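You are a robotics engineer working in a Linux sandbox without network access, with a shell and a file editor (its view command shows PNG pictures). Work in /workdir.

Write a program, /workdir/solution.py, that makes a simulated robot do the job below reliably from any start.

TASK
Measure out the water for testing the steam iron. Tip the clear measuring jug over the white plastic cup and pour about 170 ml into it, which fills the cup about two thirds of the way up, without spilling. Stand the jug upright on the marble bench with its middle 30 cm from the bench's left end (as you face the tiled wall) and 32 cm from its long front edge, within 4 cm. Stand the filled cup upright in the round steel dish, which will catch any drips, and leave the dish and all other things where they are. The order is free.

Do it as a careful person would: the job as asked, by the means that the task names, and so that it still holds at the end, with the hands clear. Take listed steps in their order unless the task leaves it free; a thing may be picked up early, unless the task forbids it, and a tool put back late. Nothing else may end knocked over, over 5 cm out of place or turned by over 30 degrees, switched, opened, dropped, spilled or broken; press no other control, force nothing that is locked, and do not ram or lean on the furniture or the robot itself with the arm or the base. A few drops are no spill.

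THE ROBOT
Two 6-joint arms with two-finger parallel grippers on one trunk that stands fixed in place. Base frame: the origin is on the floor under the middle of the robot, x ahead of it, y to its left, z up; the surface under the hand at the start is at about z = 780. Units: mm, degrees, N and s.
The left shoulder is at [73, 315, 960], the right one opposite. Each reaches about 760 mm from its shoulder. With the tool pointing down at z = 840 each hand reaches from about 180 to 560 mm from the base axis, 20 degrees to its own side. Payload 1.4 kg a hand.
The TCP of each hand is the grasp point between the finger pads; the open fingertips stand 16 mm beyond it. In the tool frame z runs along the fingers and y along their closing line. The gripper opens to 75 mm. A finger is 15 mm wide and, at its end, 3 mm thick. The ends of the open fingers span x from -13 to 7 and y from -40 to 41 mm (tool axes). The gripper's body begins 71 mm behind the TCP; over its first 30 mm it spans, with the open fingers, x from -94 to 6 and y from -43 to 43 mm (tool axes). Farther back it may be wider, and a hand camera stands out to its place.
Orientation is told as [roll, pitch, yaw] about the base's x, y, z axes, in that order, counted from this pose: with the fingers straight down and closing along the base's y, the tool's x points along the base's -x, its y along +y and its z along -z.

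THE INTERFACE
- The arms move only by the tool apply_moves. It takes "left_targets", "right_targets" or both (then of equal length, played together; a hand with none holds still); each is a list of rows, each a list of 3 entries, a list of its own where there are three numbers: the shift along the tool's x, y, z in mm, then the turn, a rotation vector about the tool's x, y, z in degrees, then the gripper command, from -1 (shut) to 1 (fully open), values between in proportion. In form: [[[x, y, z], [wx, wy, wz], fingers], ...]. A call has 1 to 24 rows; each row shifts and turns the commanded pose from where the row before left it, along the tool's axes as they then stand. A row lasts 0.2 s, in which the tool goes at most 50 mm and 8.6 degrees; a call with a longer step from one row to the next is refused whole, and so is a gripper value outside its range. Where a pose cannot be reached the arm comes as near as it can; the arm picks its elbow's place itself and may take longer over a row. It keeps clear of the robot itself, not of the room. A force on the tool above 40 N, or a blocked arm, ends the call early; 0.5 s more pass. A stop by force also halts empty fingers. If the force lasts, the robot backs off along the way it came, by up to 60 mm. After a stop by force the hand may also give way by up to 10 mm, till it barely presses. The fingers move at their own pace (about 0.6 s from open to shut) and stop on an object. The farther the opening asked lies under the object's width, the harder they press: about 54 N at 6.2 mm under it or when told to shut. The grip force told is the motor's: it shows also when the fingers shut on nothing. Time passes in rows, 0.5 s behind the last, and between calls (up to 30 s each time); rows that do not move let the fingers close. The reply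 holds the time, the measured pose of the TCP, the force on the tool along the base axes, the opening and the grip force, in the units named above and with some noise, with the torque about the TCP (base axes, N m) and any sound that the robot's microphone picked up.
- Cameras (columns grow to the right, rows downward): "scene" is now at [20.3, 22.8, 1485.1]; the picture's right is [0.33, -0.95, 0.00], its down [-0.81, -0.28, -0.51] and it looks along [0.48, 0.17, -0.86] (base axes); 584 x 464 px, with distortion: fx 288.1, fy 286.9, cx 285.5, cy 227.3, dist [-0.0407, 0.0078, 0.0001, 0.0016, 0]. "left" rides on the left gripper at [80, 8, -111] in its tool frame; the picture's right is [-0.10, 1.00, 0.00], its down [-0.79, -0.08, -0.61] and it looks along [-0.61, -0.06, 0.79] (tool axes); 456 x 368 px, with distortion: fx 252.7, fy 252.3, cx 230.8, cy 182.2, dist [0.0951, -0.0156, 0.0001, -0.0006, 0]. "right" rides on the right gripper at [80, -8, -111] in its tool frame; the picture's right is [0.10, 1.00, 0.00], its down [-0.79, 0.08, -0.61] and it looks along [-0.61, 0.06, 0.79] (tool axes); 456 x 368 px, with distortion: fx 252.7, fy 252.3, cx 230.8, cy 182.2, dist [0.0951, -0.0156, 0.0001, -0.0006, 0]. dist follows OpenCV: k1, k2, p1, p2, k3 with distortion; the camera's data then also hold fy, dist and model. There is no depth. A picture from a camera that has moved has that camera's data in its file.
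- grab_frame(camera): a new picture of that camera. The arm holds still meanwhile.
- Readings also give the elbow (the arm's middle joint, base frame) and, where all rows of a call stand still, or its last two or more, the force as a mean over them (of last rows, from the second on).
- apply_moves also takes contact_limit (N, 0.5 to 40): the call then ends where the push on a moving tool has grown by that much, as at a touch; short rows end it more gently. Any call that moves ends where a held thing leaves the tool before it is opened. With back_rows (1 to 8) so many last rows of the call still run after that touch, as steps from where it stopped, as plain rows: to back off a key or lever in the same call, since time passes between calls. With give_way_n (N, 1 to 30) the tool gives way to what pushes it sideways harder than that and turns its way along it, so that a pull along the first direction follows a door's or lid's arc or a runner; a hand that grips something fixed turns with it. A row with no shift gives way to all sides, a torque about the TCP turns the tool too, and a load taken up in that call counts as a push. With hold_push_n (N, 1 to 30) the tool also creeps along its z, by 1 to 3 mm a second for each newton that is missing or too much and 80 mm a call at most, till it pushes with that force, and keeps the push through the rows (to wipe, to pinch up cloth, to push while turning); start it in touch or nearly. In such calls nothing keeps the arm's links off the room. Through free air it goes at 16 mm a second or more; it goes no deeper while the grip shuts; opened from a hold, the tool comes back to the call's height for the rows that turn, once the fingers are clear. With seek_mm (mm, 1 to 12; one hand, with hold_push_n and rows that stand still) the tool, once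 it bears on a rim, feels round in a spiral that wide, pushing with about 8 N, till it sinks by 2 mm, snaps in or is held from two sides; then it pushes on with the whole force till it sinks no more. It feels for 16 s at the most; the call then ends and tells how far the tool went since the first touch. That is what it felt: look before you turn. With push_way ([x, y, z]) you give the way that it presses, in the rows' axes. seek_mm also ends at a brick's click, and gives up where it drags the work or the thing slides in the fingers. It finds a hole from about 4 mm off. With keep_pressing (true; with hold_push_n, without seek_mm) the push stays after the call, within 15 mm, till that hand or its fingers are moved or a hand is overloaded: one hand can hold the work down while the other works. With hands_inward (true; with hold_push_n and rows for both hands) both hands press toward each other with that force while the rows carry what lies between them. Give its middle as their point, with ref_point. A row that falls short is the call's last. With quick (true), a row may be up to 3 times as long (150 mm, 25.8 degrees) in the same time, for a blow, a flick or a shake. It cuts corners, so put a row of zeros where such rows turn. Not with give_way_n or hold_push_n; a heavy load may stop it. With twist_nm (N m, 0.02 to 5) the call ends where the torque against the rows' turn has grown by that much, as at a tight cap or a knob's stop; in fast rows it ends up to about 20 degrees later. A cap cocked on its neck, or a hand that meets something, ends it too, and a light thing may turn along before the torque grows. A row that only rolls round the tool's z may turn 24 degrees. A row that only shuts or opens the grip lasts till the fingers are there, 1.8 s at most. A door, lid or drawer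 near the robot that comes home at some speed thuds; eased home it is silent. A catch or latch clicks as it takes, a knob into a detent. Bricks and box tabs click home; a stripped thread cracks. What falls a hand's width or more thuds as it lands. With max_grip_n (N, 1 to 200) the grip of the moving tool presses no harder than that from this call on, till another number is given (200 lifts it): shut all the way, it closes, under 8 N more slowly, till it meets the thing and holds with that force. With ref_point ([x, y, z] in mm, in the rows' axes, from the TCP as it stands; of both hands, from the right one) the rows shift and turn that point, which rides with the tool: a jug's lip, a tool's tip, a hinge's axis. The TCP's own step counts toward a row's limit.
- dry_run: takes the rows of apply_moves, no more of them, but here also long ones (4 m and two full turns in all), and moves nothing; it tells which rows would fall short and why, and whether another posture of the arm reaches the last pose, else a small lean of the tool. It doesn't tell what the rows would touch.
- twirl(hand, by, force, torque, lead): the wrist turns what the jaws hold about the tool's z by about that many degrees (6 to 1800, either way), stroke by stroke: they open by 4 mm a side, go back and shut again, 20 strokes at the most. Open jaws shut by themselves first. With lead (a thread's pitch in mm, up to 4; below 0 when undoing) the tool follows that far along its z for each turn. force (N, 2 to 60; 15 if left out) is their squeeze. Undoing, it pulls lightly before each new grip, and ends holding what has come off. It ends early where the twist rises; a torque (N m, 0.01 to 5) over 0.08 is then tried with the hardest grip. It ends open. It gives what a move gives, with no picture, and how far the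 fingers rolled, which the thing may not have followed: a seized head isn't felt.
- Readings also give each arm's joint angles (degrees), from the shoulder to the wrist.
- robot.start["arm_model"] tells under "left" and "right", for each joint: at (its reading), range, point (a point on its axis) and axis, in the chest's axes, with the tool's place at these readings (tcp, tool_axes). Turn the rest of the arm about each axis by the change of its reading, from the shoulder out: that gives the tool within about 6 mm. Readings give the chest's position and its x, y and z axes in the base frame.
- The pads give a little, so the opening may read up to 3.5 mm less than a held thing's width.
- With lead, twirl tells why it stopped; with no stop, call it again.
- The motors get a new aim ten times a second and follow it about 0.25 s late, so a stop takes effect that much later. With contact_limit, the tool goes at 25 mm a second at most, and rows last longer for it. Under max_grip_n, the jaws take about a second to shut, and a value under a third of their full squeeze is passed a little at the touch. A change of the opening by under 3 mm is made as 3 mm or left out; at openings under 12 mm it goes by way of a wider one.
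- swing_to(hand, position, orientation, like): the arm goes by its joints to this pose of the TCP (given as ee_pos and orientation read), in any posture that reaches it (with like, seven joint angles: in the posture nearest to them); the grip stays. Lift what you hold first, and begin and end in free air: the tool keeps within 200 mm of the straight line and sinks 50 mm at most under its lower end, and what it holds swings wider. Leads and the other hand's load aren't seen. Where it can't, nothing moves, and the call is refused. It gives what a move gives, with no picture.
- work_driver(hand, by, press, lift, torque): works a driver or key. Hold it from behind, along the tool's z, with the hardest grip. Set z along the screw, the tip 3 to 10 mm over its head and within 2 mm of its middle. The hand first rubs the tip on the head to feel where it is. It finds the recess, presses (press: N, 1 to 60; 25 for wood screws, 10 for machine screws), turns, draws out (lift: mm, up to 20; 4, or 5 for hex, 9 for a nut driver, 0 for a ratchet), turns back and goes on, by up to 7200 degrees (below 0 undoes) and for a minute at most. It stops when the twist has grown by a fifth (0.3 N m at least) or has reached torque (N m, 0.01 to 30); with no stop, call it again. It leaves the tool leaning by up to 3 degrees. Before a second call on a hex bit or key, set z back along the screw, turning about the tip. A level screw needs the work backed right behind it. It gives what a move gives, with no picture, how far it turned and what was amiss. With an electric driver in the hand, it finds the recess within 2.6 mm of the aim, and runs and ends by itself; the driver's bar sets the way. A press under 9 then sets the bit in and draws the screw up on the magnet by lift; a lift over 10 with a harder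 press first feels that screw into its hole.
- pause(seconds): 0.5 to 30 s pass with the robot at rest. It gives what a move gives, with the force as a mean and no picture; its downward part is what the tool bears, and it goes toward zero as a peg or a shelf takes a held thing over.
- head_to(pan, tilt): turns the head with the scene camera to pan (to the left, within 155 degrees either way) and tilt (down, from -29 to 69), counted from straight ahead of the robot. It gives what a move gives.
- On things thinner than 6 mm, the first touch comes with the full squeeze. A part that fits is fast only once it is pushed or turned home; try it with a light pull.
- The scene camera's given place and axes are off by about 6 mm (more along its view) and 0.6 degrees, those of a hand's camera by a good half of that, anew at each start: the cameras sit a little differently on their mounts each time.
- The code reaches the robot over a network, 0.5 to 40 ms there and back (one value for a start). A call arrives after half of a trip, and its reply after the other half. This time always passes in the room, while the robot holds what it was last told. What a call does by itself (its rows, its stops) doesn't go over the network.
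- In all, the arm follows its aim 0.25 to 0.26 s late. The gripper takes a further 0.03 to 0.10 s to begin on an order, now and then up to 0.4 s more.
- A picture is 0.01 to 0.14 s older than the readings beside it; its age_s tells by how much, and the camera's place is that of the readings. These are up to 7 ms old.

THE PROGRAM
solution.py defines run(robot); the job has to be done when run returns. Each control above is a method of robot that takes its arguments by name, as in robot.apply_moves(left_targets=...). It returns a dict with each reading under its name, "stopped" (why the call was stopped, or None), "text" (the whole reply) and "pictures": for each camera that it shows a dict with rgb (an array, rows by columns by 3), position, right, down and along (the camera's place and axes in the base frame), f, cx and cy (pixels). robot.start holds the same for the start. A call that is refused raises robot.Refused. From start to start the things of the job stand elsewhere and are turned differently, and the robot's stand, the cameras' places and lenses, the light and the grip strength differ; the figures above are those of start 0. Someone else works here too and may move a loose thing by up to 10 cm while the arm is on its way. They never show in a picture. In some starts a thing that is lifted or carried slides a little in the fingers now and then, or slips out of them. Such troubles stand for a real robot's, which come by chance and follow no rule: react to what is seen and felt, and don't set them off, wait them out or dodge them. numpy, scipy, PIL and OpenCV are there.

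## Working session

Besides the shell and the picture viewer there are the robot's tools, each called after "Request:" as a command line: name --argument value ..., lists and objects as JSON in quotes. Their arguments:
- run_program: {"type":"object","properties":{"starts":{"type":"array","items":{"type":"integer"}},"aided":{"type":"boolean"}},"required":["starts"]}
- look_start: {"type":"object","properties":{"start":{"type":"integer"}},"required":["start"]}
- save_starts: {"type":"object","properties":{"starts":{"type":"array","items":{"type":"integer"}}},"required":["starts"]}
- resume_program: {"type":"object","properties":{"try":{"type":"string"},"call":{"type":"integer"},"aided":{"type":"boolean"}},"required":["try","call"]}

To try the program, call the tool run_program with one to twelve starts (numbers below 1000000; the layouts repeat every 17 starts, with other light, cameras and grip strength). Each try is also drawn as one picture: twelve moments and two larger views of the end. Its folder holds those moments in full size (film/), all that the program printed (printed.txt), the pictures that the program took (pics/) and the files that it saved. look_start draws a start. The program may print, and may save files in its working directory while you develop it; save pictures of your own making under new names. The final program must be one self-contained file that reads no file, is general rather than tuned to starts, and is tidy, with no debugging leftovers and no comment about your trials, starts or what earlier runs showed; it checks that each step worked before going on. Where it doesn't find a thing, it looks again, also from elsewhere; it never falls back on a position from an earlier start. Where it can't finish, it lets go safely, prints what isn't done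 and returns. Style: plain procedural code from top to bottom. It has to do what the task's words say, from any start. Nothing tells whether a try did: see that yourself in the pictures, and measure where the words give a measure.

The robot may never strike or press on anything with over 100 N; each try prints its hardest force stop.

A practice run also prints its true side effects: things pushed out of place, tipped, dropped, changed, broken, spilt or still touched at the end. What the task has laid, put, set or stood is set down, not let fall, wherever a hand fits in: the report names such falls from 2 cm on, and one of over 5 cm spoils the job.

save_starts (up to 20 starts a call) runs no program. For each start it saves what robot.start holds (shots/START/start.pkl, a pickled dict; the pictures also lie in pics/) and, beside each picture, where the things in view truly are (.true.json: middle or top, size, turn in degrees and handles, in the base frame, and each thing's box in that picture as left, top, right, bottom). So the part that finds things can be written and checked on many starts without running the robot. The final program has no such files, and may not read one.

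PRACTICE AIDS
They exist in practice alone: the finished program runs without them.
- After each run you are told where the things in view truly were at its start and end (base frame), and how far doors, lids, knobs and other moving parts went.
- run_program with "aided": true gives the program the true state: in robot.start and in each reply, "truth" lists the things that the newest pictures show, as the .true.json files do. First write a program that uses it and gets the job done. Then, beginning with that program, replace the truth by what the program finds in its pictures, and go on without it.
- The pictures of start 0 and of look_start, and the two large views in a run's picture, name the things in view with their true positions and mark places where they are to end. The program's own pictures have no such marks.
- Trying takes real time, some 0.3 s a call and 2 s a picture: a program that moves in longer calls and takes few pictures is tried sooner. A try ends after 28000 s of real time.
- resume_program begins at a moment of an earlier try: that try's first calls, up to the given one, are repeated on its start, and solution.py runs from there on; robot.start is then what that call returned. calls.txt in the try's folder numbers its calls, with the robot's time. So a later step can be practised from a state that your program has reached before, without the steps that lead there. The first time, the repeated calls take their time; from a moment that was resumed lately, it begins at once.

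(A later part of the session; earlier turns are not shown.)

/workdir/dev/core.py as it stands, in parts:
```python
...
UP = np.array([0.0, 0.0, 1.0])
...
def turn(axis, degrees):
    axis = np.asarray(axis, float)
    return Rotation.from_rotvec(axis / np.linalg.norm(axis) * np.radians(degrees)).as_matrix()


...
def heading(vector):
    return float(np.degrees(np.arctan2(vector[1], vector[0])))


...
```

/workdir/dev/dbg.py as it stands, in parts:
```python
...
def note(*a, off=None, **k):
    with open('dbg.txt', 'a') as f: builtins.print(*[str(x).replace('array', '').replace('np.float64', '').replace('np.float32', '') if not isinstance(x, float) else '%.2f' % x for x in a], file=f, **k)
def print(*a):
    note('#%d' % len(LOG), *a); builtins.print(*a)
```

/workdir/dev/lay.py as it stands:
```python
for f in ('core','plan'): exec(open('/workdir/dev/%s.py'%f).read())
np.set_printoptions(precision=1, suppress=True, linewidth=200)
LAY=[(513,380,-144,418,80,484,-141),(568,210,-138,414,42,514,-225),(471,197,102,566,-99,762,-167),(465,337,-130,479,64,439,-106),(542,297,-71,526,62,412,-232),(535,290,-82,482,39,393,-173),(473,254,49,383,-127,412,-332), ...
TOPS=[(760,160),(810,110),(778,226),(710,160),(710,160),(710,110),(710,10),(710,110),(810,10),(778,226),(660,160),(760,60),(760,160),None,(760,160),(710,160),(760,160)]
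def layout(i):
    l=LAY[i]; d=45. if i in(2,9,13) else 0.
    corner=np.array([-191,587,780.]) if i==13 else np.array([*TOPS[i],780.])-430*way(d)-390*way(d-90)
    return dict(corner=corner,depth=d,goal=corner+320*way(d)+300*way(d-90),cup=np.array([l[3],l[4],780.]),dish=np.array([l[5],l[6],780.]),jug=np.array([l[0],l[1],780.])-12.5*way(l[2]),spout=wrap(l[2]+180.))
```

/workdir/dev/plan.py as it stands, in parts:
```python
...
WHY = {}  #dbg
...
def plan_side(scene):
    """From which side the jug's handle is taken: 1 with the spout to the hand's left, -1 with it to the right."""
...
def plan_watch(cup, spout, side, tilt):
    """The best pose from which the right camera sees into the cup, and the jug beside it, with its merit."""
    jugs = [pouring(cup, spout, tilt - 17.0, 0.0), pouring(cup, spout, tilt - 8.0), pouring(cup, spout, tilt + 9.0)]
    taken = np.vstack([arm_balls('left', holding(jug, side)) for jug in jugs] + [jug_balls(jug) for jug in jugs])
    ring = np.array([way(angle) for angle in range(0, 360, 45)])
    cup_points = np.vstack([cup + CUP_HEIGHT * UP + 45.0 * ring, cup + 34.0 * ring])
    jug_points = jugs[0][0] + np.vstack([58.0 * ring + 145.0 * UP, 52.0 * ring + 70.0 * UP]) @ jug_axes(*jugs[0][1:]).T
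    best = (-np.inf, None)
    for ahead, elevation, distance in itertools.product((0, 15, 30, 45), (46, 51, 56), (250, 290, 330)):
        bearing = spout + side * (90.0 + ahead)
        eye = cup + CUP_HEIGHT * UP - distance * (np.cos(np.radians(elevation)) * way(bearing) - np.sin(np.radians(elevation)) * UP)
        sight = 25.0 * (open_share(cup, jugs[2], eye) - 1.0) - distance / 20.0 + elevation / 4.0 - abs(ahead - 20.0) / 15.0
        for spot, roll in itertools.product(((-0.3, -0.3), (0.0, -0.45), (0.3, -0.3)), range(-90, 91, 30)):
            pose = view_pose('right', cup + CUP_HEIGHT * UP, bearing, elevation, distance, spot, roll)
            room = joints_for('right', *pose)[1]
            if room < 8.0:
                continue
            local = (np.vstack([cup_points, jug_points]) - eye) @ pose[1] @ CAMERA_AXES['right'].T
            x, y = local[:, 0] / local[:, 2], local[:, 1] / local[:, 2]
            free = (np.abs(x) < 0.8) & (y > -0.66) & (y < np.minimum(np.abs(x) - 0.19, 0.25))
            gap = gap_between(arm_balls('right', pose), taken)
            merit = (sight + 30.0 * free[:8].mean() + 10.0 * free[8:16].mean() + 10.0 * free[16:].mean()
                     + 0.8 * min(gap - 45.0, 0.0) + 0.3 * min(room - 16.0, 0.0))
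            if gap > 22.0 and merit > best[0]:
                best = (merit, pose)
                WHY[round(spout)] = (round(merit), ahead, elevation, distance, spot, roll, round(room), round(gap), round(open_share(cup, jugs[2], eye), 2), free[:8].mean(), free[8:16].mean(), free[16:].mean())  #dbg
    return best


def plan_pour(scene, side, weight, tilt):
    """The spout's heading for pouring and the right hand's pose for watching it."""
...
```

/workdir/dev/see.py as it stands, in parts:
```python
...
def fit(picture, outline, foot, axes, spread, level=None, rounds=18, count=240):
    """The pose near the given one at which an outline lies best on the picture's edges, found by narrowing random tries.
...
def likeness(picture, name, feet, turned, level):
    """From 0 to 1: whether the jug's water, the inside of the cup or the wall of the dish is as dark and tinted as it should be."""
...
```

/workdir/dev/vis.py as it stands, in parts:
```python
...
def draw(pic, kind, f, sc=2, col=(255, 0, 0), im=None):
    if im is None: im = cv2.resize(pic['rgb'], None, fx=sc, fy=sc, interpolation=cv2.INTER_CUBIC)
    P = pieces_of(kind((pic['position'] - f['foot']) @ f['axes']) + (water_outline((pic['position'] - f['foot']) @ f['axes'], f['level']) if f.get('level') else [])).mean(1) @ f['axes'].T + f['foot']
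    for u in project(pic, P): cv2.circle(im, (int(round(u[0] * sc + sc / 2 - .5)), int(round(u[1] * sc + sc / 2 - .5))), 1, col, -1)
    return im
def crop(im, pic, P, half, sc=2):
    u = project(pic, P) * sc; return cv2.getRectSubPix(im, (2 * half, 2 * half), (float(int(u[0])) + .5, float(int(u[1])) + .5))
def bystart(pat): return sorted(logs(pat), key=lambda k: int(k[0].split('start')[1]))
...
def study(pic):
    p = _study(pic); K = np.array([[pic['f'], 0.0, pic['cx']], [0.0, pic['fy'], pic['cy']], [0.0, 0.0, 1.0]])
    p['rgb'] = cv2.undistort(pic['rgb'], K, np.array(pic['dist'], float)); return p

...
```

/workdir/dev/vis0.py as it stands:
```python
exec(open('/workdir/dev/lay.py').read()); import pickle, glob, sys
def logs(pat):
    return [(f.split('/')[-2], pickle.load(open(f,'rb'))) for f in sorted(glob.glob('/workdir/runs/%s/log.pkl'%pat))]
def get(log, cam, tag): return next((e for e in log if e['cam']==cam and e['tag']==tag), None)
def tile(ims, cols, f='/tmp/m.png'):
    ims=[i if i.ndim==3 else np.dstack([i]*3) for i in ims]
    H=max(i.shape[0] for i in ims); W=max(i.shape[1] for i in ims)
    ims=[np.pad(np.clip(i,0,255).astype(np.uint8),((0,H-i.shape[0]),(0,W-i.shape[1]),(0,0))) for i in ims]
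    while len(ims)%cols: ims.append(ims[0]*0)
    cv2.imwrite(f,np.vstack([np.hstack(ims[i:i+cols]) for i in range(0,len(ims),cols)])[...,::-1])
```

```bash
cd /workdir; ls runs | tail -20; cat dev/show.sh dev/rp.sh dev/vis.py; for d in runs/045* runs/044_start4 runs/044_start0; do echo $d; grep -E "vol|watch" $d/dbg.txt | cut -c1-170; done
```

```text
040_start6
040_start7
040_start8
040_start9
041_start12
041_start13
041_start14
041_start15
041_start16
042_start5
043_start5
043_start8
044_start0
044_start1
044_start2
044_start3
044_start4
044_start6
045_start1
045_start6
#!/bin/bash
# show.sh RUNPAT [egrep -v pattern]
for d in $(ls -d /workdir/runs/$1* | sort -V); do echo "== $(basename $d)"; egrep -v "${2:-zzzz}" $d/dbg.txt | cut -c1-${3:-170}; done
#!/bin/bash
# rp.sh RUNDIR hand from to
sed -n "$3,$4p" /workdir/runs/$1/replies.txt | python -c "
import sys, re
h = '$2'
for l in sys.stdin:
    g = lambda k: (re.search(k + r': ([^|]*)', l) or [0, ''])[1].strip()
    print(l.split()[0][:5], re.findall(r\"'(\w+)'\", l[l.index('} ['):l.index(']', l.index('} ['))])[-3:], g('clock'), g(h + '_ee_pos'), g(h + '_contact_force'), 'w', g(h + '_width'), g(h + '_gripper_force'), ' '.join(x for x in l.split('|') if 'sound' in x or 'stopped' in x or 'short' in x or 'heard' in x)[-160:])
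"
exec(open('/workdir/dev/vis0.py').read()); exec(open('/workdir/dev/see.py').read()); import time
def draw(pic, kind, f, sc=2, col=(255, 0, 0), im=None):
    if im is None: im = cv2.resize(pic['rgb'], None, fx=sc, fy=sc, interpolation=cv2.INTER_CUBIC)
    P = pieces_of(kind((pic['position'] - f['foot']) @ f['axes']) + (water_outline((pic['position'] - f['foot']) @ f['axes'], f['level']) if f.get('level') else [])).mean(1) @ f['axes'].T + f['foot']
    for u in project(pic, P): cv2.circle(im, (int(round(u[0] * sc + sc / 2 - .5)), int(round(u[1] * sc + sc / 2 - .5))), 1, col, -1)
    return im
def crop(im, pic, P, half, sc=2):
    u = project(pic, P) * sc; return cv2.getRectSubPix(im, (2 * half, 2 * half), (float(int(u[0])) + .5, float(int(u[1])) + .5))
def bystart(pat): return sorted(logs(pat), key=lambda k: int(k[0].split('start')[1]))
def true_jug(e, log):
    for ee in log[:[id(y) for y in log].index(id(e)) + 1][::-1]:
        for t in ee['truth'] or []:
            if 'jug' in t['name']:
                sp = t['yaw'] + 180; ax = jug_axes(sp, t['tilt'])
                return np.array(t['handles'][0]) - ax @ [-93, 0, 80], sp, t['tilt']
def rv(A, B): return Rotation.from_matrix(A @ B.T).as_rotvec(degrees=True)

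def hv(e):
    r = e['arms'][e['cam']]['r']; return hand_view(e['pic'], read_pose(r, e['cam']), r[e['cam'] + '_width'])

_study = study
def study(pic):
    p = _study(pic); K = np.array([[pic['f'], 0.0, pic['cx']], [0.0, pic['fy'], pic['cy']], [0.0, 0.0, 1.0]])
    p['rgb'] = cv2.undistort(pic['rgb'], K, np.array(pic['dist'], float)); return p

def note(*a, **k): pass
runs/045_start1
runs/045_start6
watch 0.79 [ 2.2 -6.9  1.3] [-2.4 -0.1  0. ] onset 48.32 side -1
wl 0.24 wl 0.26 t 110.1 tilt 42.3 meas 41.3 vol 0 rate 0    jug 0.42 cup 0.78 lip [-1.  -1.  39.7] rot [-0.9 -1.6  0.2] 
wl 0.28 t 111.1 tilt 43.7 meas 43.1 vol 0 rate 0    jug 0.41 cup 0.78 lip [-2.2 -2.9 35.9] rot [-2.1 -0.4 -1.1] 
wl 0.24 t 112.1 tilt 45.1 meas 44.3 vol 0 rate 0    jug 0.41 cup 0.78 lip [-4.3 -0.8 33.5] rot [-0.7 -1.4  0.4] 
wl 0.25 t 113.0 tilt 46.5 meas 45.6 vol 0 rate 0    jug 0.46 cup 0.79 lip [-2.7  0.3 34.8] rot [-0.  -2.1  0.2] 
wl 0.29 t 114.0 tilt 47.9 meas 47.1 vol 0 rate 0    jug 0.49 cup 0.77 lip [-0.7 -0.7 34.5] rot [-0.6 -2.1 -0.2] 
wl 0.32 t 115.0 tilt 49.3 meas 48.8 vol 0 rate 0    jug 0.47 cup 0.75 lip [-3.8  0.  32. ] rot [-0.1 -2.4  0.2] 
wl 0.33 t 116.0 tilt 50.7 meas 50.1 vol 0 rate 0    jug 0.45 cup 0.75 lip [-3.9 -1.2 31.7] rot [-0.5 -2.1 -0.2] 
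wl 0.72 t 116.9 tilt 52.1 meas 52.0 vol 40 rate 21    jug 0.49 cup 0.75 lip [-4.1  0.4 32.5] rot [-1.1 -1.8 -0.7] 
wl 0.66 t 117.8 tilt 53.5 meas 53.0 vol 65 rate 30    jug 0.49 cup 0.73 lip [-4.1 -0.1 29.6] rot [ 0.1 -1.9 -0.2] 
wl 0.73 t 118.8 tilt 54.7 meas 54.2 vol 88 rate 25    jug 0.49 cup 0.74 lip [-6.  -1.3 26.4] rot [-1.2 -1.4 -0.7] 
wl 0.74 t 119.7 tilt 55.6 meas 55.0 vol 109 rate 23    jug 0.49 cup 0.73 lip [-5.  -0.3 27.1] rot [-1.  -1.3 -0.7] 
wl 0.77 t 120.6 tilt 56.2 meas 55.7 vol 138 rate 28 wl 0.91 
POURED vol 154 cup 0.8
runs/044_start4
watch 0.81 [-4.5  0.1 -5.8] [-2.4  1.   0. ] onset 47.84 side 1
wl 0.16 wl 0.15 t 66.9 tilt 41.8 meas 41.6 vol 0 rate 0    jug 0.43 cup 0.69 lip [-5.5 -1.4 45.6] rot [ 0.2  0.  -0.4] 
wl 0.17 t 68.0 tilt 43.2 meas 42.3 vol 0 rate 0    jug 0.52 cup 0.69 lip [-4.6  2.5 49.4] rot [ 0.2 -0.8  1.5] 
wl 0.14 t 69.0 tilt 44.6 meas 44.3 vol 0 rate 0    jug 0.44 cup 0.63 lip [-6.1  2.7 36.2] rot [-0.7  0.6  1.2] 
wl 0.16 t 70.0 tilt 46.0 meas 45.8 vol 0 rate 0    jug 0.44 cup 0.62 lip [-8.9  5.2 33.9] rot [0.  1.1 2.7] 
wl 0.17 t 71.0 tilt 47.4 meas 47.0 vol 0 rate 0    jug 0.54 cup 0.59 lip [-3.5 -3.  44.9] rot [-0.2 -0.7  1.4] 
wl 0.14 t 71.9 tilt 48.8 meas 48.2 vol 0 rate 0    jug 0.52 cup 0.61 lip [-3.8 -3.4 43.4] rot [-0.1 -0.6  0.8] 
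wl 0.46 t 72.9 tilt 50.2 meas 49.6 vol 32 rate 17    jug 0.50 cup 0.59 lip [-2.6  0.7 40.1] rot [ 1.5 -0.5  2. ] 
wl 0.59 t 73.9 tilt 51.6 meas 51.1 vol 54 rate 27    jug 0.52 cup 0.58 lip [-4.1 -3.3 38.6] rot [-0.3 -0.8  0.6] 
wl 0.57 t 74.9 tilt 53.0 meas 52.4 vol 71 rate 20    jug 0.47 cup 0.56 lip [-2.6  0.5 32.7] rot [-1.3 -1.5  0.7] 
wl 0.54 t 75.9 tilt 54.1 meas 53.6 vol 105 rate 25    jug 0.47 cup 0.57 lip [-3.6  1.4 32. ] rot [-0.1 -1.7  1.1] 
wl 0.54 t 76.9 tilt 54.7 meas 54.1 vol 123 rate 26    jug 0.48 cup 0.61 lip [-3.7 -2.8 33.7] rot [-1.7 -1.8  0.1] 
wl 0.41 t 77.9 tilt 55.1 meas 54.5 vol 146 rate 20 wl 0.84 
POURED vol 158 cup 0.82
runs/044_start0
watch 0.79 [-9.4 -5.6  2.7] [-0.   1.4  0. ] onset 47.14 side 1
wl 0.18 wl 0.15 t 65.7 tilt 41.1 meas 41.3 vol 0 rate 0    jug 0.63 cup 0.80 lip [-9.1  5.1 38.3] rot [ 1.3 -0.2  1.9] 
wl 0.13 t 66.6 tilt 42.5 meas 42.7 vol 0 rate 0    jug 0.62 cup 0.79 lip [-9.   2.3 35.7] rot [-0.3 -0.4  0.4] 
wl 0.15 t 67.5 tilt 43.9 meas 44.0 vol 0 rate 0    jug 0.59 cup 0.79 lip [-7.  -0.7 38.1] rot [-1.1 -0.3 -0.5] 
wl 0.13 t 68.5 tilt 45.3 meas 45.6 vol 0 rate 0    jug 0.59 cup 0.78 lip [-8.1  1.5 35.5] rot [-0.3 -0.6  0.3] 
wl 0.13 t 69.4 tilt 46.7 meas 46.6 vol 0 rate 0    jug 0.59 cup 0.77 lip [-7.7  0.8 34.7] rot [-0.7 -0.7  0.1] 
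wl 0.11 t 70.4 tilt 48.1 meas 48.3 vol 0 rate 0    jug 0.58 cup 0.77 lip [-7.1  4.4 31.5] rot [ 0.5 -0.5  1.9] 
wl 0.48 t 71.3 tilt 49.5 meas 48.9 vol 28 rate 15    jug 0.55 cup 0.77 lip [-6.   2.9 35.2] rot [ 0.7 -0.5  2.3] 
wl 0.57 t 72.3 tilt 50.9 meas 50.7 vol 43 rate 22    jug 0.54 cup 0.75 lip [-5.5 -0.9 33.6] rot [-0.4 -0.4  1.5] 
wl 0.57 t 73.2 tilt 52.3 meas 51.9 vol 65 rate 19    jug 0.55 cup 0.74 lip [-5.8  0.9 32.5] rot [ 0.8 -0.3  2.6] 
wl 0.62 t 74.2 tilt 53.5 meas 53.2 vol 94 rate 27    jug 0.53 cup 0.72 lip [-6.3  1.1 31.6] rot [ 0.7 -0.4  2.4] 
wl 0.66 t 75.1 tilt 54.3 meas 54.0 vol 117 rate 27    jug 0.55 cup 0.74 lip [-5.8  1.5 31.4] rot [ 1.6 -0.5  2.9] 
wl 0.67 t 76.1 tilt 54.8 meas 54.7 vol 139 rate 24 wl 0.87 
POURED vol 157 cup 0.82
```

```bash
cd /workdir; for d in 044_start6 045_start6; do echo == $d; grep -n -E "grasp|lift_jug" runs/$d/replies.txt | cut -c1-10 | tr '\n' ' '; echo; grep -v -E "^wl|^   jug" runs/$d/dbg.txt | cut -c1-150; done
```

```text
== 044_start6

scan dish (([ 413.1, -338.5,  780.8]), (0.81), None)
scan cup (([ 384.3, -130.2,  778.4]), (0.57), None)
scan jug (([454.2, 240.8, 784.3]), (0.56), (85.21106330450394))
jug off [-146.8  140.8    0. ] cup off [-28.9 208.3   0. ]
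over 0.59 [14.6  3.5  9.8] -134.45 82.83
close 80.00 0.62 [12.6  9.7 -3.9] [ 4.9 -2.5  3.7] 78.20
close 42.00 0.55 [-3.8 -1.1  1.4] [-0.2 -0.  -0. ] 78.24
 41.5 l grasp [522.  313.9 859.2] e [ 1.3 -1.6  1.9] [-0.9  0.4  0.5] trim [-0.6  0.2 -0.2  0.6 -0.3  0.4] w 9.90
#4 A step did not work: the left hand lost its hold
scan dish (([ 413.3, -338.6,  780.5]), (0.81), None)
scan cup (([ 384.3, -130.2,  778.4]), (0.56), None)
scan jug (([441.6, 231.4, 783.6]), (0.55), (84.70187981956406))
jug off [-149.2  135.7    0. ] cup off [-29.  208.5   0. ]
over 0.56 [14.9  2.7  7.9] -146.71 82.55
close 80.00 0.58 [14.9  8.5 -4.5] [ 4.5 -3.5  2.1] 80.06
close 42.00 0.56 [-4.1  0.1  2. ] [-0.2 -0.2  0.7] 79.00
 82.4 l grasp [523.1 289.7 857.1] e [ 0.7 -0.9  2.1] [-1.   0.9  0.6] trim [-0.7  0.7  0.2  0.1 -0.2 -0.1] w 9.90
 85.3 l lifted [523.  284.3 895.8] e [ 0.6 -6.3 10.8] [-1.5 -0.6 -0.9] trim [-0.3  0.3  0.   0.4 -0.2  0.3] w 11.20
watch 0.78 [ 2.6 -6.7  1.1] [-2.5 -0.2  0. ] onset 48.35 side -1
POURED vol 155 cup 0.81
133.8 l lowered [685.7 156.6 887.4] e [ 9.8 -4.7 40.9] [-2.7 -5.1 -2.2] trim [-0. -0. -0. -0. -0. -0.] w 8.30
scan dish (([ 413.6, -338.9,  780.4]), (0.81), None)
scan cup (([ 384.5, -130.5,  778.8]), (0.57), None)
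scan jug (([610.6,  92.6, 781.7]), (0.51), (64.3274268315343))
jug off [20.5 -3.9  0. ] cup off [-29.1 208.4   0. ]
close 80.00 0.68 [ 1.5 -0.6  3. ] [-2.1 -1.1  0. ] None
close 45.00 0.65 [-2.1 -0.4  2.9] [ 0.2 -0.3  0. ] None
close 24.00 0.65 [ 1.3 -1.5 -1.6] [-1.3 -0.2 -0. ] None
166.2 r grasp [ 385.6 -127.8  833.8] e [0.6 1.  1.1] [ 0.3 -0.3  0.2] trim [ 0.2  0.1  0.  -0.4 -0.5  0.1] w 70.10
dish in place ((0.5), ([ 0.6, -0.1,  0. ]))
180.6 r cup down [ 416.1 -341.   847.6] e [ 2.1 -2.3  2.9] [-0.3 -0.8 -0.2] trim [ 0.1 -0.  -0.  -0.6 -0.3  0.3] w 69.40
scan dish (([ 411.9, -336.4,  781.1]), (0.58), None)
scan cup (([ 416.1, -344. ,  793.9]), (0.54), None)
scan jug (([610.6,  92.5, 781.8]), (0.51), (64.07847347608613))
jug off [20.5 -4.   0. ] cup off [ 4.2 -7.6 14. ]
== 045_start6
18:apply_m 19:swing_t 20:swing_t 21:swing_t 39:apply_m 40:swing_t 41:swing_t 42:swing_t 43:swing_t 93:apply_m 
scan dish (([ 413.1, -338.5,  780.7]), (0.81), None)
scan cup (([ 384.1, -130.2,  778.8]), (0.56), None)
scan jug (([454.2, 240.8, 784.3]), (0.56), (85.21106330450394))
jug off [-146.8  140.8    0. ] cup off [-29.  208.3   0. ]
over 0.59 [15.2  3.4  9. ] -134.70 82.76
close 80.00 0.61 [12.4  9.7 -4.1] [ 4.9 -2.6  3.4] 80.28
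close 42.00 0.56 [-5.2 -1.1  4.3] [-0.8 -1.   1.1] 80.91
 44.4 l grasp [521.7 314.5 860.9] e [ 0.5 -0.3  3.2] [-1.1  0.5  0.4] trim [-0.6  0.3  0.3  0.8 -0.6  0.2] w 9.90
#4 A step did not work: the left hand lost its hold
scan dish (([ 413.2, -338.6,  780.7]), (0.81), None)
scan cup (([ 384. , -129.8,  778.8]), (0.57), None)
scan jug (([447. , 220.6, 784.4]), (0.54), (85.16055362814757))
jug off [-143.8  124.8    0. ] cup off [-29.2 208.8   0. ]
over 0.6 [14.8  2.1  9.4] -154.98 82.09
close 80.00 0.56 [17.7  7.7 -4.5] [ 4.5 -3.8  1.1] 79.74
close 42.00 0.51 [-4.5  2.2  2. ] [-0.5 -0.7  0.2] 79.06
 87.2 l grasp [536.1 267.3 856.9] e [-0.7 -0.1  2.8] [-0.9  1.3  0.5] trim [-0.6  0.5 -0.2  0.7 -0.1  0.1] w 9.90
 90.2 l lifted [536.2 266.8 876. ] e [-0.6 -0.6 -8.1] [1. 1. 0.] trim [-0.3 -0.3 -0.2  0.5 -1.   0. ] w 9.90
watch 0.79 [ 2.2 -6.9  1.3] [-2.4 -0.1  0. ] onset 48.32 side -1
POURED vol 154 cup 0.8
139.1 l lowered [681.8 157.6 864. ] e [ 3.9 -4.3 18.8] [-2.  -1.3 -1.1] trim [-0. -0. -0. -0. -0. -0.] w 9.90
scan dish (([ 413.6, -339. ,  780.2]), (0.82), None)
scan cup (([ 384.7, -130.3,  778.6]), (0.55), None)
scan jug (([599.2,  99.2, 783.3]), (0.53), (65.52012039316129))
jug off [9.1 2.7 0. ] cup off [-29.  208.6   0. ]
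close 80.00 0.65 [2.4 0.4 1.9] [-2.6 -0.2  0. ] None
close 45.00 0.64 [-0.6 -1.5  2.1] [ 0.9 -0.9  0. ] None
close 24.00 0.63 [-1.6 -0.8  0.9] [-1.8 -0.6 -0. ] None
171.8 r grasp [ 385.6 -127.6  833.1] e [ 0.7 -0.1  0.3] [ 0.1 -0.4  0.1] trim [ 0.2 -0.  -0.1  0.2 -0.3  0.1] w 70.40
dish in place ((0.5), ([ 0.3, -0. ,  0. ]))
182.8 r cup down [ 417.4 -339.1  848.2] e [ 3.6 -1.2  3.4] [-0.4 -0.9  0.1] trim [ 0.3  0.2 -0.3 -1.  -0.2  0.3] w 70.40
scan dish (([ 411.9, -336. ,  780.8]), (0.55), None)
scan cup (([ 415.6, -341.7,  794. ]), (0.6), None)
scan jug (([599.7,  99. , 782.5]), (0.54), (65.98961725742939))
jug off [9.5 2.6 0. ] cup off [ 3.7 -5.7 14. ]grep: runs/044_start6/replies.txt: No such file or directory
```

```bash
cd /workdir; dev/rp.sh 045_start6 left 17 24; dev/rp.sh 045_start6 left 38 52; dev/rp.sh 045_start6 left 72 96 | cut -c1-150; sed -n 21p runs/045_start6/replies.txt | cut -c1-1200
```

```text
apply ['glide', 'follow', 'send'] 42.5 [523.1, 317.3, 860.8] [-0.4, 0.8, 0.5] w 37.8 0.1 
apply ['grasp', 'set_fingers', 'send'] 44.4 [521.7, 314.5, 860.9] [0.0, 0.4, 2.1] w 9.9 49.7 
swing ['serve_jug', 'lift_jug', 'bear'] 45.2 [524.1, 317.2, 857.4] [-4.7, -2.1, -1.3] w 9.6 50.1 
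swing ['serve_jug', 'lift_jug', 'bear'] 45.9 [514.0, 309.7, 853.3] [-4.3, -3.0, -10.0] w 9.6 50.4 
swing ['serve_jug', 'lift_jug', 'bear'] 46.7 [516.5, 305.2, 890.7] [0.3, -2.3, -10.7] w 14.7 24.5 
apply ['withdraw', 'set_fingers', 'send'] 48.4 [515.6, 300.6, 895.9] [-0.9, -0.6, -4.0] w 37.8 0.1 
apply ['withdraw', 'follow', 'send'] 51.1 [470.0, 350.5, 898.8] [0.0, 0.0, 1.0] w 37.8 0.1 
apply ['travel', 'follow', 'send'] 56.5 [105.9, 528.8, 1008.9] [1.1, 0.2, -1.2] w 37.8 0.0 
apply ['glide', 'follow', 'send'] 85.5 [538.3, 269.0, 856.4] [1.3, 3.6, 0.7] w 37.4 0.1 
apply ['grasp', 'set_fingers', 'send'] 87.2 [536.1, 267.3, 856.9] [0.8, 1.4, 2.1] w 9.9 49.9 
swing ['serve_jug', 'lift_jug', 'bear'] 88.0 [540.0, 269.3, 852.6] [-8.1, -3.5, -1.6] w 9.9 50.0 
swing ['serve_jug', 'lift_jug', 'bear'] 88.8 [534.5, 267.0, 855.4] [-0.9, -1.0, -7.7] w 9.9 50.1 
swing ['serve_jug', 'lift_jug', 'bear'] 89.5 [534.0, 266.1, 868.2] [4.9, 2.3, -10.8] w 9.9 50.1 
swing ['serve_jug', 'lift_jug', 'bear'] 90.2 [536.2, 266.8, 876.0] [-4.7, -3.3, -9.2] w 9.9 50.2 
apply ['travel', 'follow', 'send'] 96.2 [536.5, 266.8, 876.9] [-1.1, -1.0, -9.4] w 9.9 49.7 
apply ['travel', 'follow', 'send'] 99.5 [536.7, 266.7, 877.2] [-1.1, -1.3, -9.9] w 9.9 49.8 
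swing ['pour', 'carry', 'bear'] 100.7 [570.9, 197.8, 911.2] [-0.9, 0.1, -6.4] w 9.9 50.1 
swing ['pour', 'carry', 'bear'] 101.6 [589.7, 128.7, 921.9] [-7.7, 0.6, -7.2] w 9.9 50.1 
swing ['pour', 'carry', 'bear'] 102.4 [598.5, 56.6, 939.3] [-13.0, 1.7, -7.8] w 9.9 49.9 
swing ['pour', 'carry', 'bear'] 103.3 [597.0, -18.4, 955.1] [-4.2, 0.6, -9.8] w 9.9 49.8 
swing ['pour', 'carry', 'bear'] 104.1 [591.6, -78.3, 958.6] [-1.0, -0.7, -6.3] w 9.9 50.3 
swing ['pour', 'carry', 'bear'] 104.9 [586.1, -101.9, 959.9] [12.4, -5.0, -7.6] w 9.9 49.7 
swing ['pour', 'tip', 'bear'] 106.2 [580.0, -111.8, 988.1] [11.3, -6.7, -6.6] w 9.9 50.3 
swing ['serve_jug', 'carry', 'bear'] 133.0 [587.1, -85.0, 967.1] [-12.4, 6.8, -7.8] w 9.9 50.0 
swing ['serve_jug', 'carry', 'bear'] 133.8 [598.8, -38.8, 958.4] [8.1, -2.9, -4.6] w 9.9 49.9 
swing ['serve_jug', 'carry', 'bear'] 134.6 [614.6, 34.8, 908.2] [7.1, -0.9, -7.3] w 9.9 49.7 
swing ['serve_jug', 'carry', 'bear'] 135.4 [647.0, 98.9, 907.3] [3.7, 0.5, -5.2] w 9.9 49.9 
swing ['serve_jug', 'carry', 'bear'] 136.2 [678.6, 161.9, 884.6] [-14.3, 0.4, -4.4] w 9.9 50.2 
swing ['serve_jug', 'lower_jug', 'bear'] 136.9 [679.7, 162.4, 865.5] [4.0, 0.5, -4.7] w 9.9 50.1 
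swing ['serve_jug', 'lower_jug', 'bear'] 137.7 [682.1, 162.4, 863.6] [-12.9, 0.9, -1.1] w 9.9 49.8 
swing ['serve_jug', 'lower_jug', 'bear'] 138.4 [682.1, 160.8, 864.7] [5.4, 0.9, -0.9] w 9.9 50.3 
swing ['serve_jug', 'lower_jug', 'bear'] 139.1 [681.8, 157.6, 864.0] [9.6, -0.7, 3.0] w 9.9 50.2 
apply ['withdraw', 'set_fingers', 'send'] 140.8 [680.3, 161.0, 855.5] [-0.2, -0.2, 0.6] w 37.8 0.0 
apply ['withdraw', 'follow', 'send'] 143.6 [638.8, 213.1, 849.5] [5.3, -0.3, -1.0] w 37.8 0.1 
apply ['travel', 'follow', 'send'] 149.0 [235.9, 576.7, 1007.6] [0.7, -0.6, -1.3] w 37.8 0.1 
apply ['travel', 'follow', 'send'] 151.5 [100.8, 526.4, 1012.2] [0.6, -1.3, -1.4] w 37.8 0.0 
head_ ['_run_code', 'run', 'survey'] 152.5 [100.8, 526.4, 1012.2] [0.9, 0.0, -0.1] w 37.8 0.0 
apply ['travel', 'follow', 'send'] 158.7 [100.7, 526.4, 1012.2] [-0.2, -0.6, -0.6] w 37.8 0.1 
apply ['travel', 'follow', 'send'] 161.8 [100.7, 526.4, 1012.2] [0.5, -0.9, -1.2] w 37.8 0.2 
apply ['glide', 'follow', 'send'] 162.9 [100.7, 526.4, 1012.2] [0.4, -0.9, -0.6] w 37.8 0.1 
apply ['glide', 'follow', 'send'] 165.1 [100.7, 526.3, 1012.2] [1.2, -0.2, 0.5] w 37.8 0.1 
apply ['glide', 'follow', 'send'] 166.2 [100.7, 526.4, 1012.1] [0.7, -0.9, -0.8] w 37.8 0.1 
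apply ['glide', 'follow', 'send'] 167.9 [100.7, 526.3, 1012.1] [-1.0, -0.7, -0.7] w 37.8 0.1 
apply ['glide', 'follow', 'send'] 170.1 [100.6, 526.3, 1012.1] [0.6, 0.0, -1.2] w 37.8 0.0 
apply ['grasp', 'set_fingers', 'send'] 171.8 [100.6, 526.3, 1012.1] [-0.1, -0.5, 0.5] w 37.8 0.0 
apply ['serve_cup', 'follow', 'send'] 174.1 [100.6, 526.3, 1012.1] [-0.8, -0.6, -0.5] w 37.8 0.0 
apply ['serve_cup', 'follow', 'send'] 176.6 [100.6, 526.3, 1012.1] [0.3, -0.5, -0.2] w 37.8 0.1 
apply ['serve_cup', 'follow', 'send'] 177.9 [100.6, 526.3, 1012.1] [0.5, -0.6, -0.4] w 37.8 0.0 
swing_to {'hand': 'left', 'position': [521.58610298202, 300.53820415874816, 912.9746054676584], 'orientation': [-23.923353440724707, -72.34391094998432, -20.853920122647786]} ['run', 'serve_jug', 'lift_jug', 'bear'] clock: 46.7 | left_ee_pos: [516.5, 305.2, 890.7] | left_orientation: [-21.5, -69.1, -21.3] | left_contact_force: [0.3, -2.3, -10.7] | left_torque: [0.89, -0.42, -0.06] | left_width: 14.7 | left_gripper_force: 24.5 | left_joint angles: [-16.9, 24.3, 0.0, 121.9, -20.2, 34.4, -23.0] | left_elbow: [183.1, 337.1, 1201.1] | right_ee_pos: [120.6, -521.6, 1011.8] | right_orientation: [-0.1, -24.8, -75.2] | right_contact_force: [1.3, 1.0, 0.0] | right_torque: [-0.04, -0.02, -0.03] | right_width: 74.9 | right_gripper_force: 0.0 | right_joint angles: [-74.6, -22.2, 0.0, 115.9, 61.5, 90.3, 0.5] | right_elbow: [39.0, -223.1, 1203.9] | chest position: [-0.0, -0.0, 960.1] | chest axes: [[1.0, 0.0, -0.0001], [0.0, 1.0, 0.0], [0.0001, 0.0, 1.0]] | head pan, tilt: [1.7, 54.6]
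```

```bash
cd /workdir/dev; cat vis0.py; cat plan2.py; python - <<'E'
import pickle
s=pickle.load(open('/workdir/shots/0/start.pkl','rb'))
for j in s['arm_model']['left']['joints'] if 'joints' in s['arm_model']['left'] else s['arm_model']['left']: print(j)
E
```

```text
exec(open('/workdir/dev/lay.py').read()); import pickle, glob, sys
def logs(pat):
    return [(f.split('/')[-2], pickle.load(open(f,'rb'))) for f in sorted(glob.glob('/workdir/runs/%s/log.pkl'%pat))]
def get(log, cam, tag): return next((e for e in log if e['cam']==cam and e['tag']==tag), None)
def tile(ims, cols, f='/tmp/m.png'):
    ims=[i if i.ndim==3 else np.dstack([i]*3) for i in ims]
    H=max(i.shape[0] for i in ims); W=max(i.shape[1] for i in ims)
    ims=[np.pad(np.clip(i,0,255).astype(np.uint8),((0,H-i.shape[0]),(0,W-i.shape[1]),(0,0))) for i in ims]
    while len(ims)%cols: ims.append(ims[0]*0)
    cv2.imwrite(f,np.vstack([np.hstack(ims[i:i+cols]) for i in range(0,len(ims),cols)])[...,::-1])
exec(open('/workdir/dev/lay.py').read()); import time
for i in range(17):
    S=layout(i); t0=time.time()
    s=1 if wrap(S['spout']-heading(S['jug']-92*way(S['spout'])-ARM_BASE['left']))>0 else -1
    a,w=plan_pour(S,s,7,48); cam=w[0]+w[1]@CAMERA_IN_TOOL['right']; d=S['cup']+100*UP-cam
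    rb=arm_balls('right',w); ready=pouring(S['cup'],a,32,0)
    r=loaded_room(holding(ready,s),7,jug_load_centre(s))
    c1=plan_carry((S['jug']+30*UP,S['spout'],0),ready,s,7,obstacles(S,'cup','dish'),rb)
    st=plan_stand(S,s,5.5)
    c2=plan_carry(ready,(st[0][0]+30*UP,st[0][1],0),s,5.5,obstacles(S,'cup','dish'),arm_balls('right',parked('right',-75)))
    S2=dict(S,jug=st[0][0],spout=st[0][1]); pc=plan_cup(S2)
    f=lambda v:' '.join('%.0f'%x for x in v)
    print('%2d %2d off%4.0f room%3.0f sag%.1f|view %3.0f el%.0f d%.0f gap%3.0f|'%(i,s,wrap(a-90*s-heading(S['cup']-ARM_BASE['left'])),r[0],r[1],s*wrap(heading(d)-a)-90,np.degrees(np.arctan2(-d[2],flat(d))),np.linalg.norm(d),gap_between(rb,np.vstack([jug_balls(ready),arm_balls('left',holding(ready,s))]))),'c1',len(c1[0]),f(c1[1:]),'|st',f(st[1:]),'|c2',len(c2[0]),f(c2[1:]),'|cup',pc[0],f(pc[1][1:]),'/',f(pc[2][1:]),'%.0fs'%(time.time()-t0),flush=True)
at
range
point
axis
slides
tcp
tool_axes
```

```bash
cd /workdir/dev; cat lay.py; python - <<'E'
import pickle
s=pickle.load(open('/workdir/shots/0/start.pkl','rb'))
print(s['arm_model']['left']['range'])
E
cat > plan3.py <<'E'
exec(open('/workdir/dev/lay.py').read()); import time
for i in range(17):
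    S=layout(i); t0=time.time()
    s=plan_side(S)
    a,w=plan_pour(S,s,7,48)
    print(i,s,round(a),WHY[round(a)],'%.1fs'%(time.time()-t0),flush=True)
E
python plan3.py | sed 's/np.float64//g'
```

```text
for f in ('core','plan'): exec(open('/workdir/dev/%s.py'%f).read())
np.set_printoptions(precision=1, suppress=True, linewidth=200)
LAY=[(513,380,-144,418,80,484,-141),(568,210,-138,414,42,514,-225),(471,197,102,566,-99,762,-167),(465,337,-130,479,64,439,-106),(542,297,-71,526,62,412,-232),(535,290,-82,482,39,393,-173),(473,254,49,383,-127,412,-332),(514,200,-80,469,2,442,-240),(527,253,99,451,-69,444,-238),(574,79,118,578,-133,744,-231),(453,272,-94,415,98,364,-211),(422,161,-162,415,-47,509,-297),(512,399,133,427,83,434,-165),(127,587,131,277,202,456,149),(532,253,37,430,71,406,-160),(428,267,118,473,-24,430,-216),(600,232,-157,582,80,465,-233)]
TOPS=[(760,160),(810,110),(778,226),(710,160),(710,160),(710,110),(710,10),(710,110),(810,10),(778,226),(660,160),(760,60),(760,160),None,(760,160),(710,160),(760,160)]
def layout(i):
    l=LAY[i]; d=45. if i in(2,9,13) else 0.
    corner=np.array([-191,587,780.]) if i==13 else np.array([*TOPS[i],780.])-430*way(d)-390*way(d-90)
    return dict(corner=corner,depth=d,goal=corner+320*way(d)+300*way(d-90),cup=np.array([l[3],l[4],780.]),dish=np.array([l[5],l[6],780.]),jug=np.array([l[0],l[1],780.])-12.5*way(l[2]),spout=wrap(l[2]+180.))
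[[-148.0, 173.0], [-88.0, 118.0], [0.0, 0.0], [2.0, 175.0], [-88.0, 88.0], [2.0, 178.0], [-118.0, 118.0]]
0 1 13 (42, 15, 51, 290, (0.3, -0.3), -30, 25, 61, (1.0), (1.0), (1.0), (0.4375)) 2.0s
1 1 9 (42, 15, 51, 290, (0.3, -0.3), -30, 26, 61, (1.0), (1.0), (1.0), (0.4375)) 2.0s
2 -1 -128 (45, 45, 46, 250, (0.3, -0.3), -30, 25, 45, (1.0), (1.0), (1.0), (0.75)) 0.3s
3 1 16 (40, 0, 51, 290, (0.3, -0.3), -30, 20, 45, (1.0), (1.0), (1.0), (0.375)) 0.4s
4 1 13 (38, 0, 46, 290, (0.3, -0.3), -30, 12, 54, (1.0), (1.0), (1.0), (0.375)) 3.9s
5 1 13 (41, 15, 51, 290, (0.3, -0.3), -30, 12, 61, (1.0), (1.0), (1.0), (0.4375)) 1.6s
6 -1 -168 (49, 15, 56, 290, (0.3, -0.3), -30, 37, 53, (1.0), (1.0), (1.0), (1.0)) 0.6s
7 1 9 (42, 15, 51, 290, (0.3, -0.3), -30, 18, 61, (1.0), (1.0), (1.0), (0.4375)) 1.8s
8 -1 -158 (49, 15, 56, 290, (0.3, -0.3), -30, 31, 53, (1.0), (1.0), (1.0), (1.0)) 0.6s
9 -1 -125 (45, 45, 46, 250, (0.3, -0.3), -30, 16, 45, (1.0), (1.0), (1.0), (0.75)) 0.4s
10 1 15 (42, 15, 51, 290, (0.3, -0.3), -30, 22, 61, (1.0), (1.0), (1.0), (0.4375)) 2.5s
11 1 1 (42, 15, 51, 290, (0.3, -0.3), -30, 24, 61, (1.0), (1.0), (1.0), (0.4375)) 1.9s
12 -1 -171 (49, 15, 56, 290, (0.3, -0.3), -30, 25, 53, (1.0), (1.0), (1.0), (1.0)) 0.7s
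13 -1 -159 (49, 15, 56, 290, (0.3, -0.3), -30, 16, 53, (1.0), (1.0), (1.0), (1.0)) 0.7s
14 -1 -172 (49, 15, 56, 290, (0.3, -0.3), -30, 28, 53, (1.0), (1.0), (1.0), (1.0)) 0.7s
15 -1 -158 (49, 15, 56, 290, (0.3, -0.3), -30, 34, 53, (1.0), (1.0), (1.0), (1.0)) 0.6s
16 1 12 (35, 0, 46, 290, (0.3, -0.3), -60, 8, 47, (1.0), (1.0), (1.0), (0.125)) 5.2s
```

```bash
cd /workdir/dev; cp plan.py old/plan_ctx6.py; cp job.py old/job_ctx6.py; cp core.py old/core_ctx6.py; cp see.py old/see_ctx6.py
sed -i 's/itertools.product(((-0.3, -0.3), (0.0, -0.45), (0.3, -0.3)), range(-90, 91, 30))/itertools.product(((-0.3, -0.3), (0.0, -0.45), (0.3, -0.3), (0.5, -0.3), (0.5, -0.1)), range(-75, 31, 15))/' plan.py; python plan3.py | sed 's/np.float64//g'
```

```text
0 1 13 (43, 30, 56, 290, (0.5, -0.3), -30, 16, 59, (1.0), (1.0), (1.0), (0.375)) 4.2s
1 1 9 (43, 30, 56, 290, (0.5, -0.3), -30, 17, 59, (1.0), (1.0), (1.0), (0.375)) 3.6s
2 -1 -128 (46, 45, 46, 250, (0.3, -0.3), -45, 12, 50, (1.0), (1.0), (1.0), (1.0)) 0.9s
3 1 16 (40, 0, 51, 290, (0.3, -0.3), -30, 20, 45, (1.0), (1.0), (1.0), (0.375)) 1.0s
4 1 18 (40, 0, 51, 290, (0.3, -0.3), -45, 15, 46, (1.0), (1.0), (1.0), (0.3125)) 3.4s
5 1 13 (41, 15, 56, 290, (0.5, -0.3), -30, 16, 44, (1.0), (1.0), (1.0), (0.3125)) 2.5s
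6 -1 -168 (49, 15, 56, 290, (0.3, -0.3), -30, 37, 53, (1.0), (1.0), (1.0), (1.0)) 1.1s
7 1 9 (42, 15, 51, 290, (0.3, -0.3), -30, 18, 61, (1.0), (1.0), (1.0), (0.4375)) 2.9s
8 -1 -158 (49, 15, 56, 290, (0.3, -0.3), -30, 31, 53, (1.0), (1.0), (1.0), (1.0)) 1.3s
9 -1 -125 (45, 45, 46, 250, (0.3, -0.3), -30, 16, 45, (1.0), (1.0), (1.0), (0.75)) 0.7s
10 1 15 (42, 15, 51, 290, (0.3, -0.3), -30, 22, 61, (1.0), (1.0), (1.0), (0.4375)) 4.5s
11 1 1 (43, 15, 56, 330, (0.3, -0.3), -15, 17, 78, (1.0), (1.0), (1.0), (0.5625)) 3.8s
12 -1 -171 (49, 15, 56, 290, (0.3, -0.3), -30, 25, 53, (1.0), (1.0), (1.0), (1.0)) 1.4s
13 -1 -159 (49, 15, 56, 290, (0.3, -0.3), -30, 16, 53, (1.0), (1.0), (1.0), (1.0)) 1.3s
14 -1 -172 (49, 15, 56, 290, (0.3, -0.3), -30, 28, 53, (1.0), (1.0), (1.0), (1.0)) 1.3s
15 -1 -158 (49, 15, 56, 290, (0.3, -0.3), -30, 34, 53, (1.0), (1.0), (1.0), (1.0)) 1.1s
16 1 17 (34, 0, 51, 290, (0.5, -0.3), -60, 10, 48, (1.0), (1.0), (0.625), (0.3125)) 8.2s
```

```bash
cd /workdir/dev; cp old/plan_ctx6.py plan.py; cat > /tmp/t.py <<'E'
exec(open('/workdir/dev/vis.py').read())
ims=[]
for name,log in bystart('04[345]_*'):
    es=[e for e in log if e['cam']=='scene']
    e=es[-1] if 'start1' not in name else None
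    if e is None: continue
    T={t['name']:t for ee in log for t in ee['truth'] or []}
    cup=[t for n,t in T.items() if 'cup' in n][0]; dish=[t for n,t in T.items() if 'dish' in n][0]
    # first survey after the cup was put
    k=max(i for i,x in enumerate(log) if 'serve_cup' in x['tag'] and x['cam']=='scene')
    k=min(i for i,x in enumerate(log) if 'serve_cup' in x['tag'] and x['cam']=='scene')
    e=next(x for x in log[k+1:] if x['cam']=='scene'); pic=study(e['pic'])
    d=np.array([*(dish.get('middle') or dish.get('top'))[:2],794.])
    f=fit(pic,cup_outline,d,np.eye(3),[8,8,1,0,0,0,0])
    eye=pic['position']-f['foot']; lk=likeness(pic,'cup',f['foot'][None],turn(UP,heading(eye))[None],80)[0]
    p0=study([x for x in log if x['cam']=='scene'][0]['pic']); f0=fit(p0,cup_outline,d,np.eye(3),[8,8,1,0,0,0,0])
    print(name,round(f['score'],2),f['foot']-d,'like %.2f'%lk,'empty dish',round(f0['score'],2),f0['foot']-d)
    ims.append(crop(draw(pic,cup_outline,f,3),pic,f['foot']+40*UP,130,3))
tile(ims,4)
E
python /tmp/t.py
```

```text
044_start0 0.63 [2.1 0.3 0.4] like 0.25 empty dish 0.37 [-53.4 -10.4  -0.7]
044_start2 0.53 [-3.5  7.7 -0.2] like 1.00 empty dish 0.13 [ -1.6 -28.9   0.1]
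044_start3 0.62 [ 2.  -2.7  0. ] like 0.00 empty dish 0.39 [-50.5 -17.3  -0.4]
044_start4 0.61 [ -0.7 -18.2  -0.4] like 1.00 empty dish 0.37 [-11.3  30.2  -0.7]
043_start5 0.53 [-9.1  0.5 -0.9] like 1.00 empty dish 0.36 [-16.1  32.1  -0.6]
044_start6 0.58 [  4.2 -11.9  -0. ] like 0.94 empty dish 0.36 [-12.4  44.5  -0.7]
045_start6 0.6 [  3.5 -10.   -0.3] like 1.00 empty dish 0.36 [-12.4  44.4  -0.8]
043_start8 0.55 [-7.7  1.5 -0.5] like 1.00 empty dish 0.35 [-48.3  -8.8  -0.8]
```

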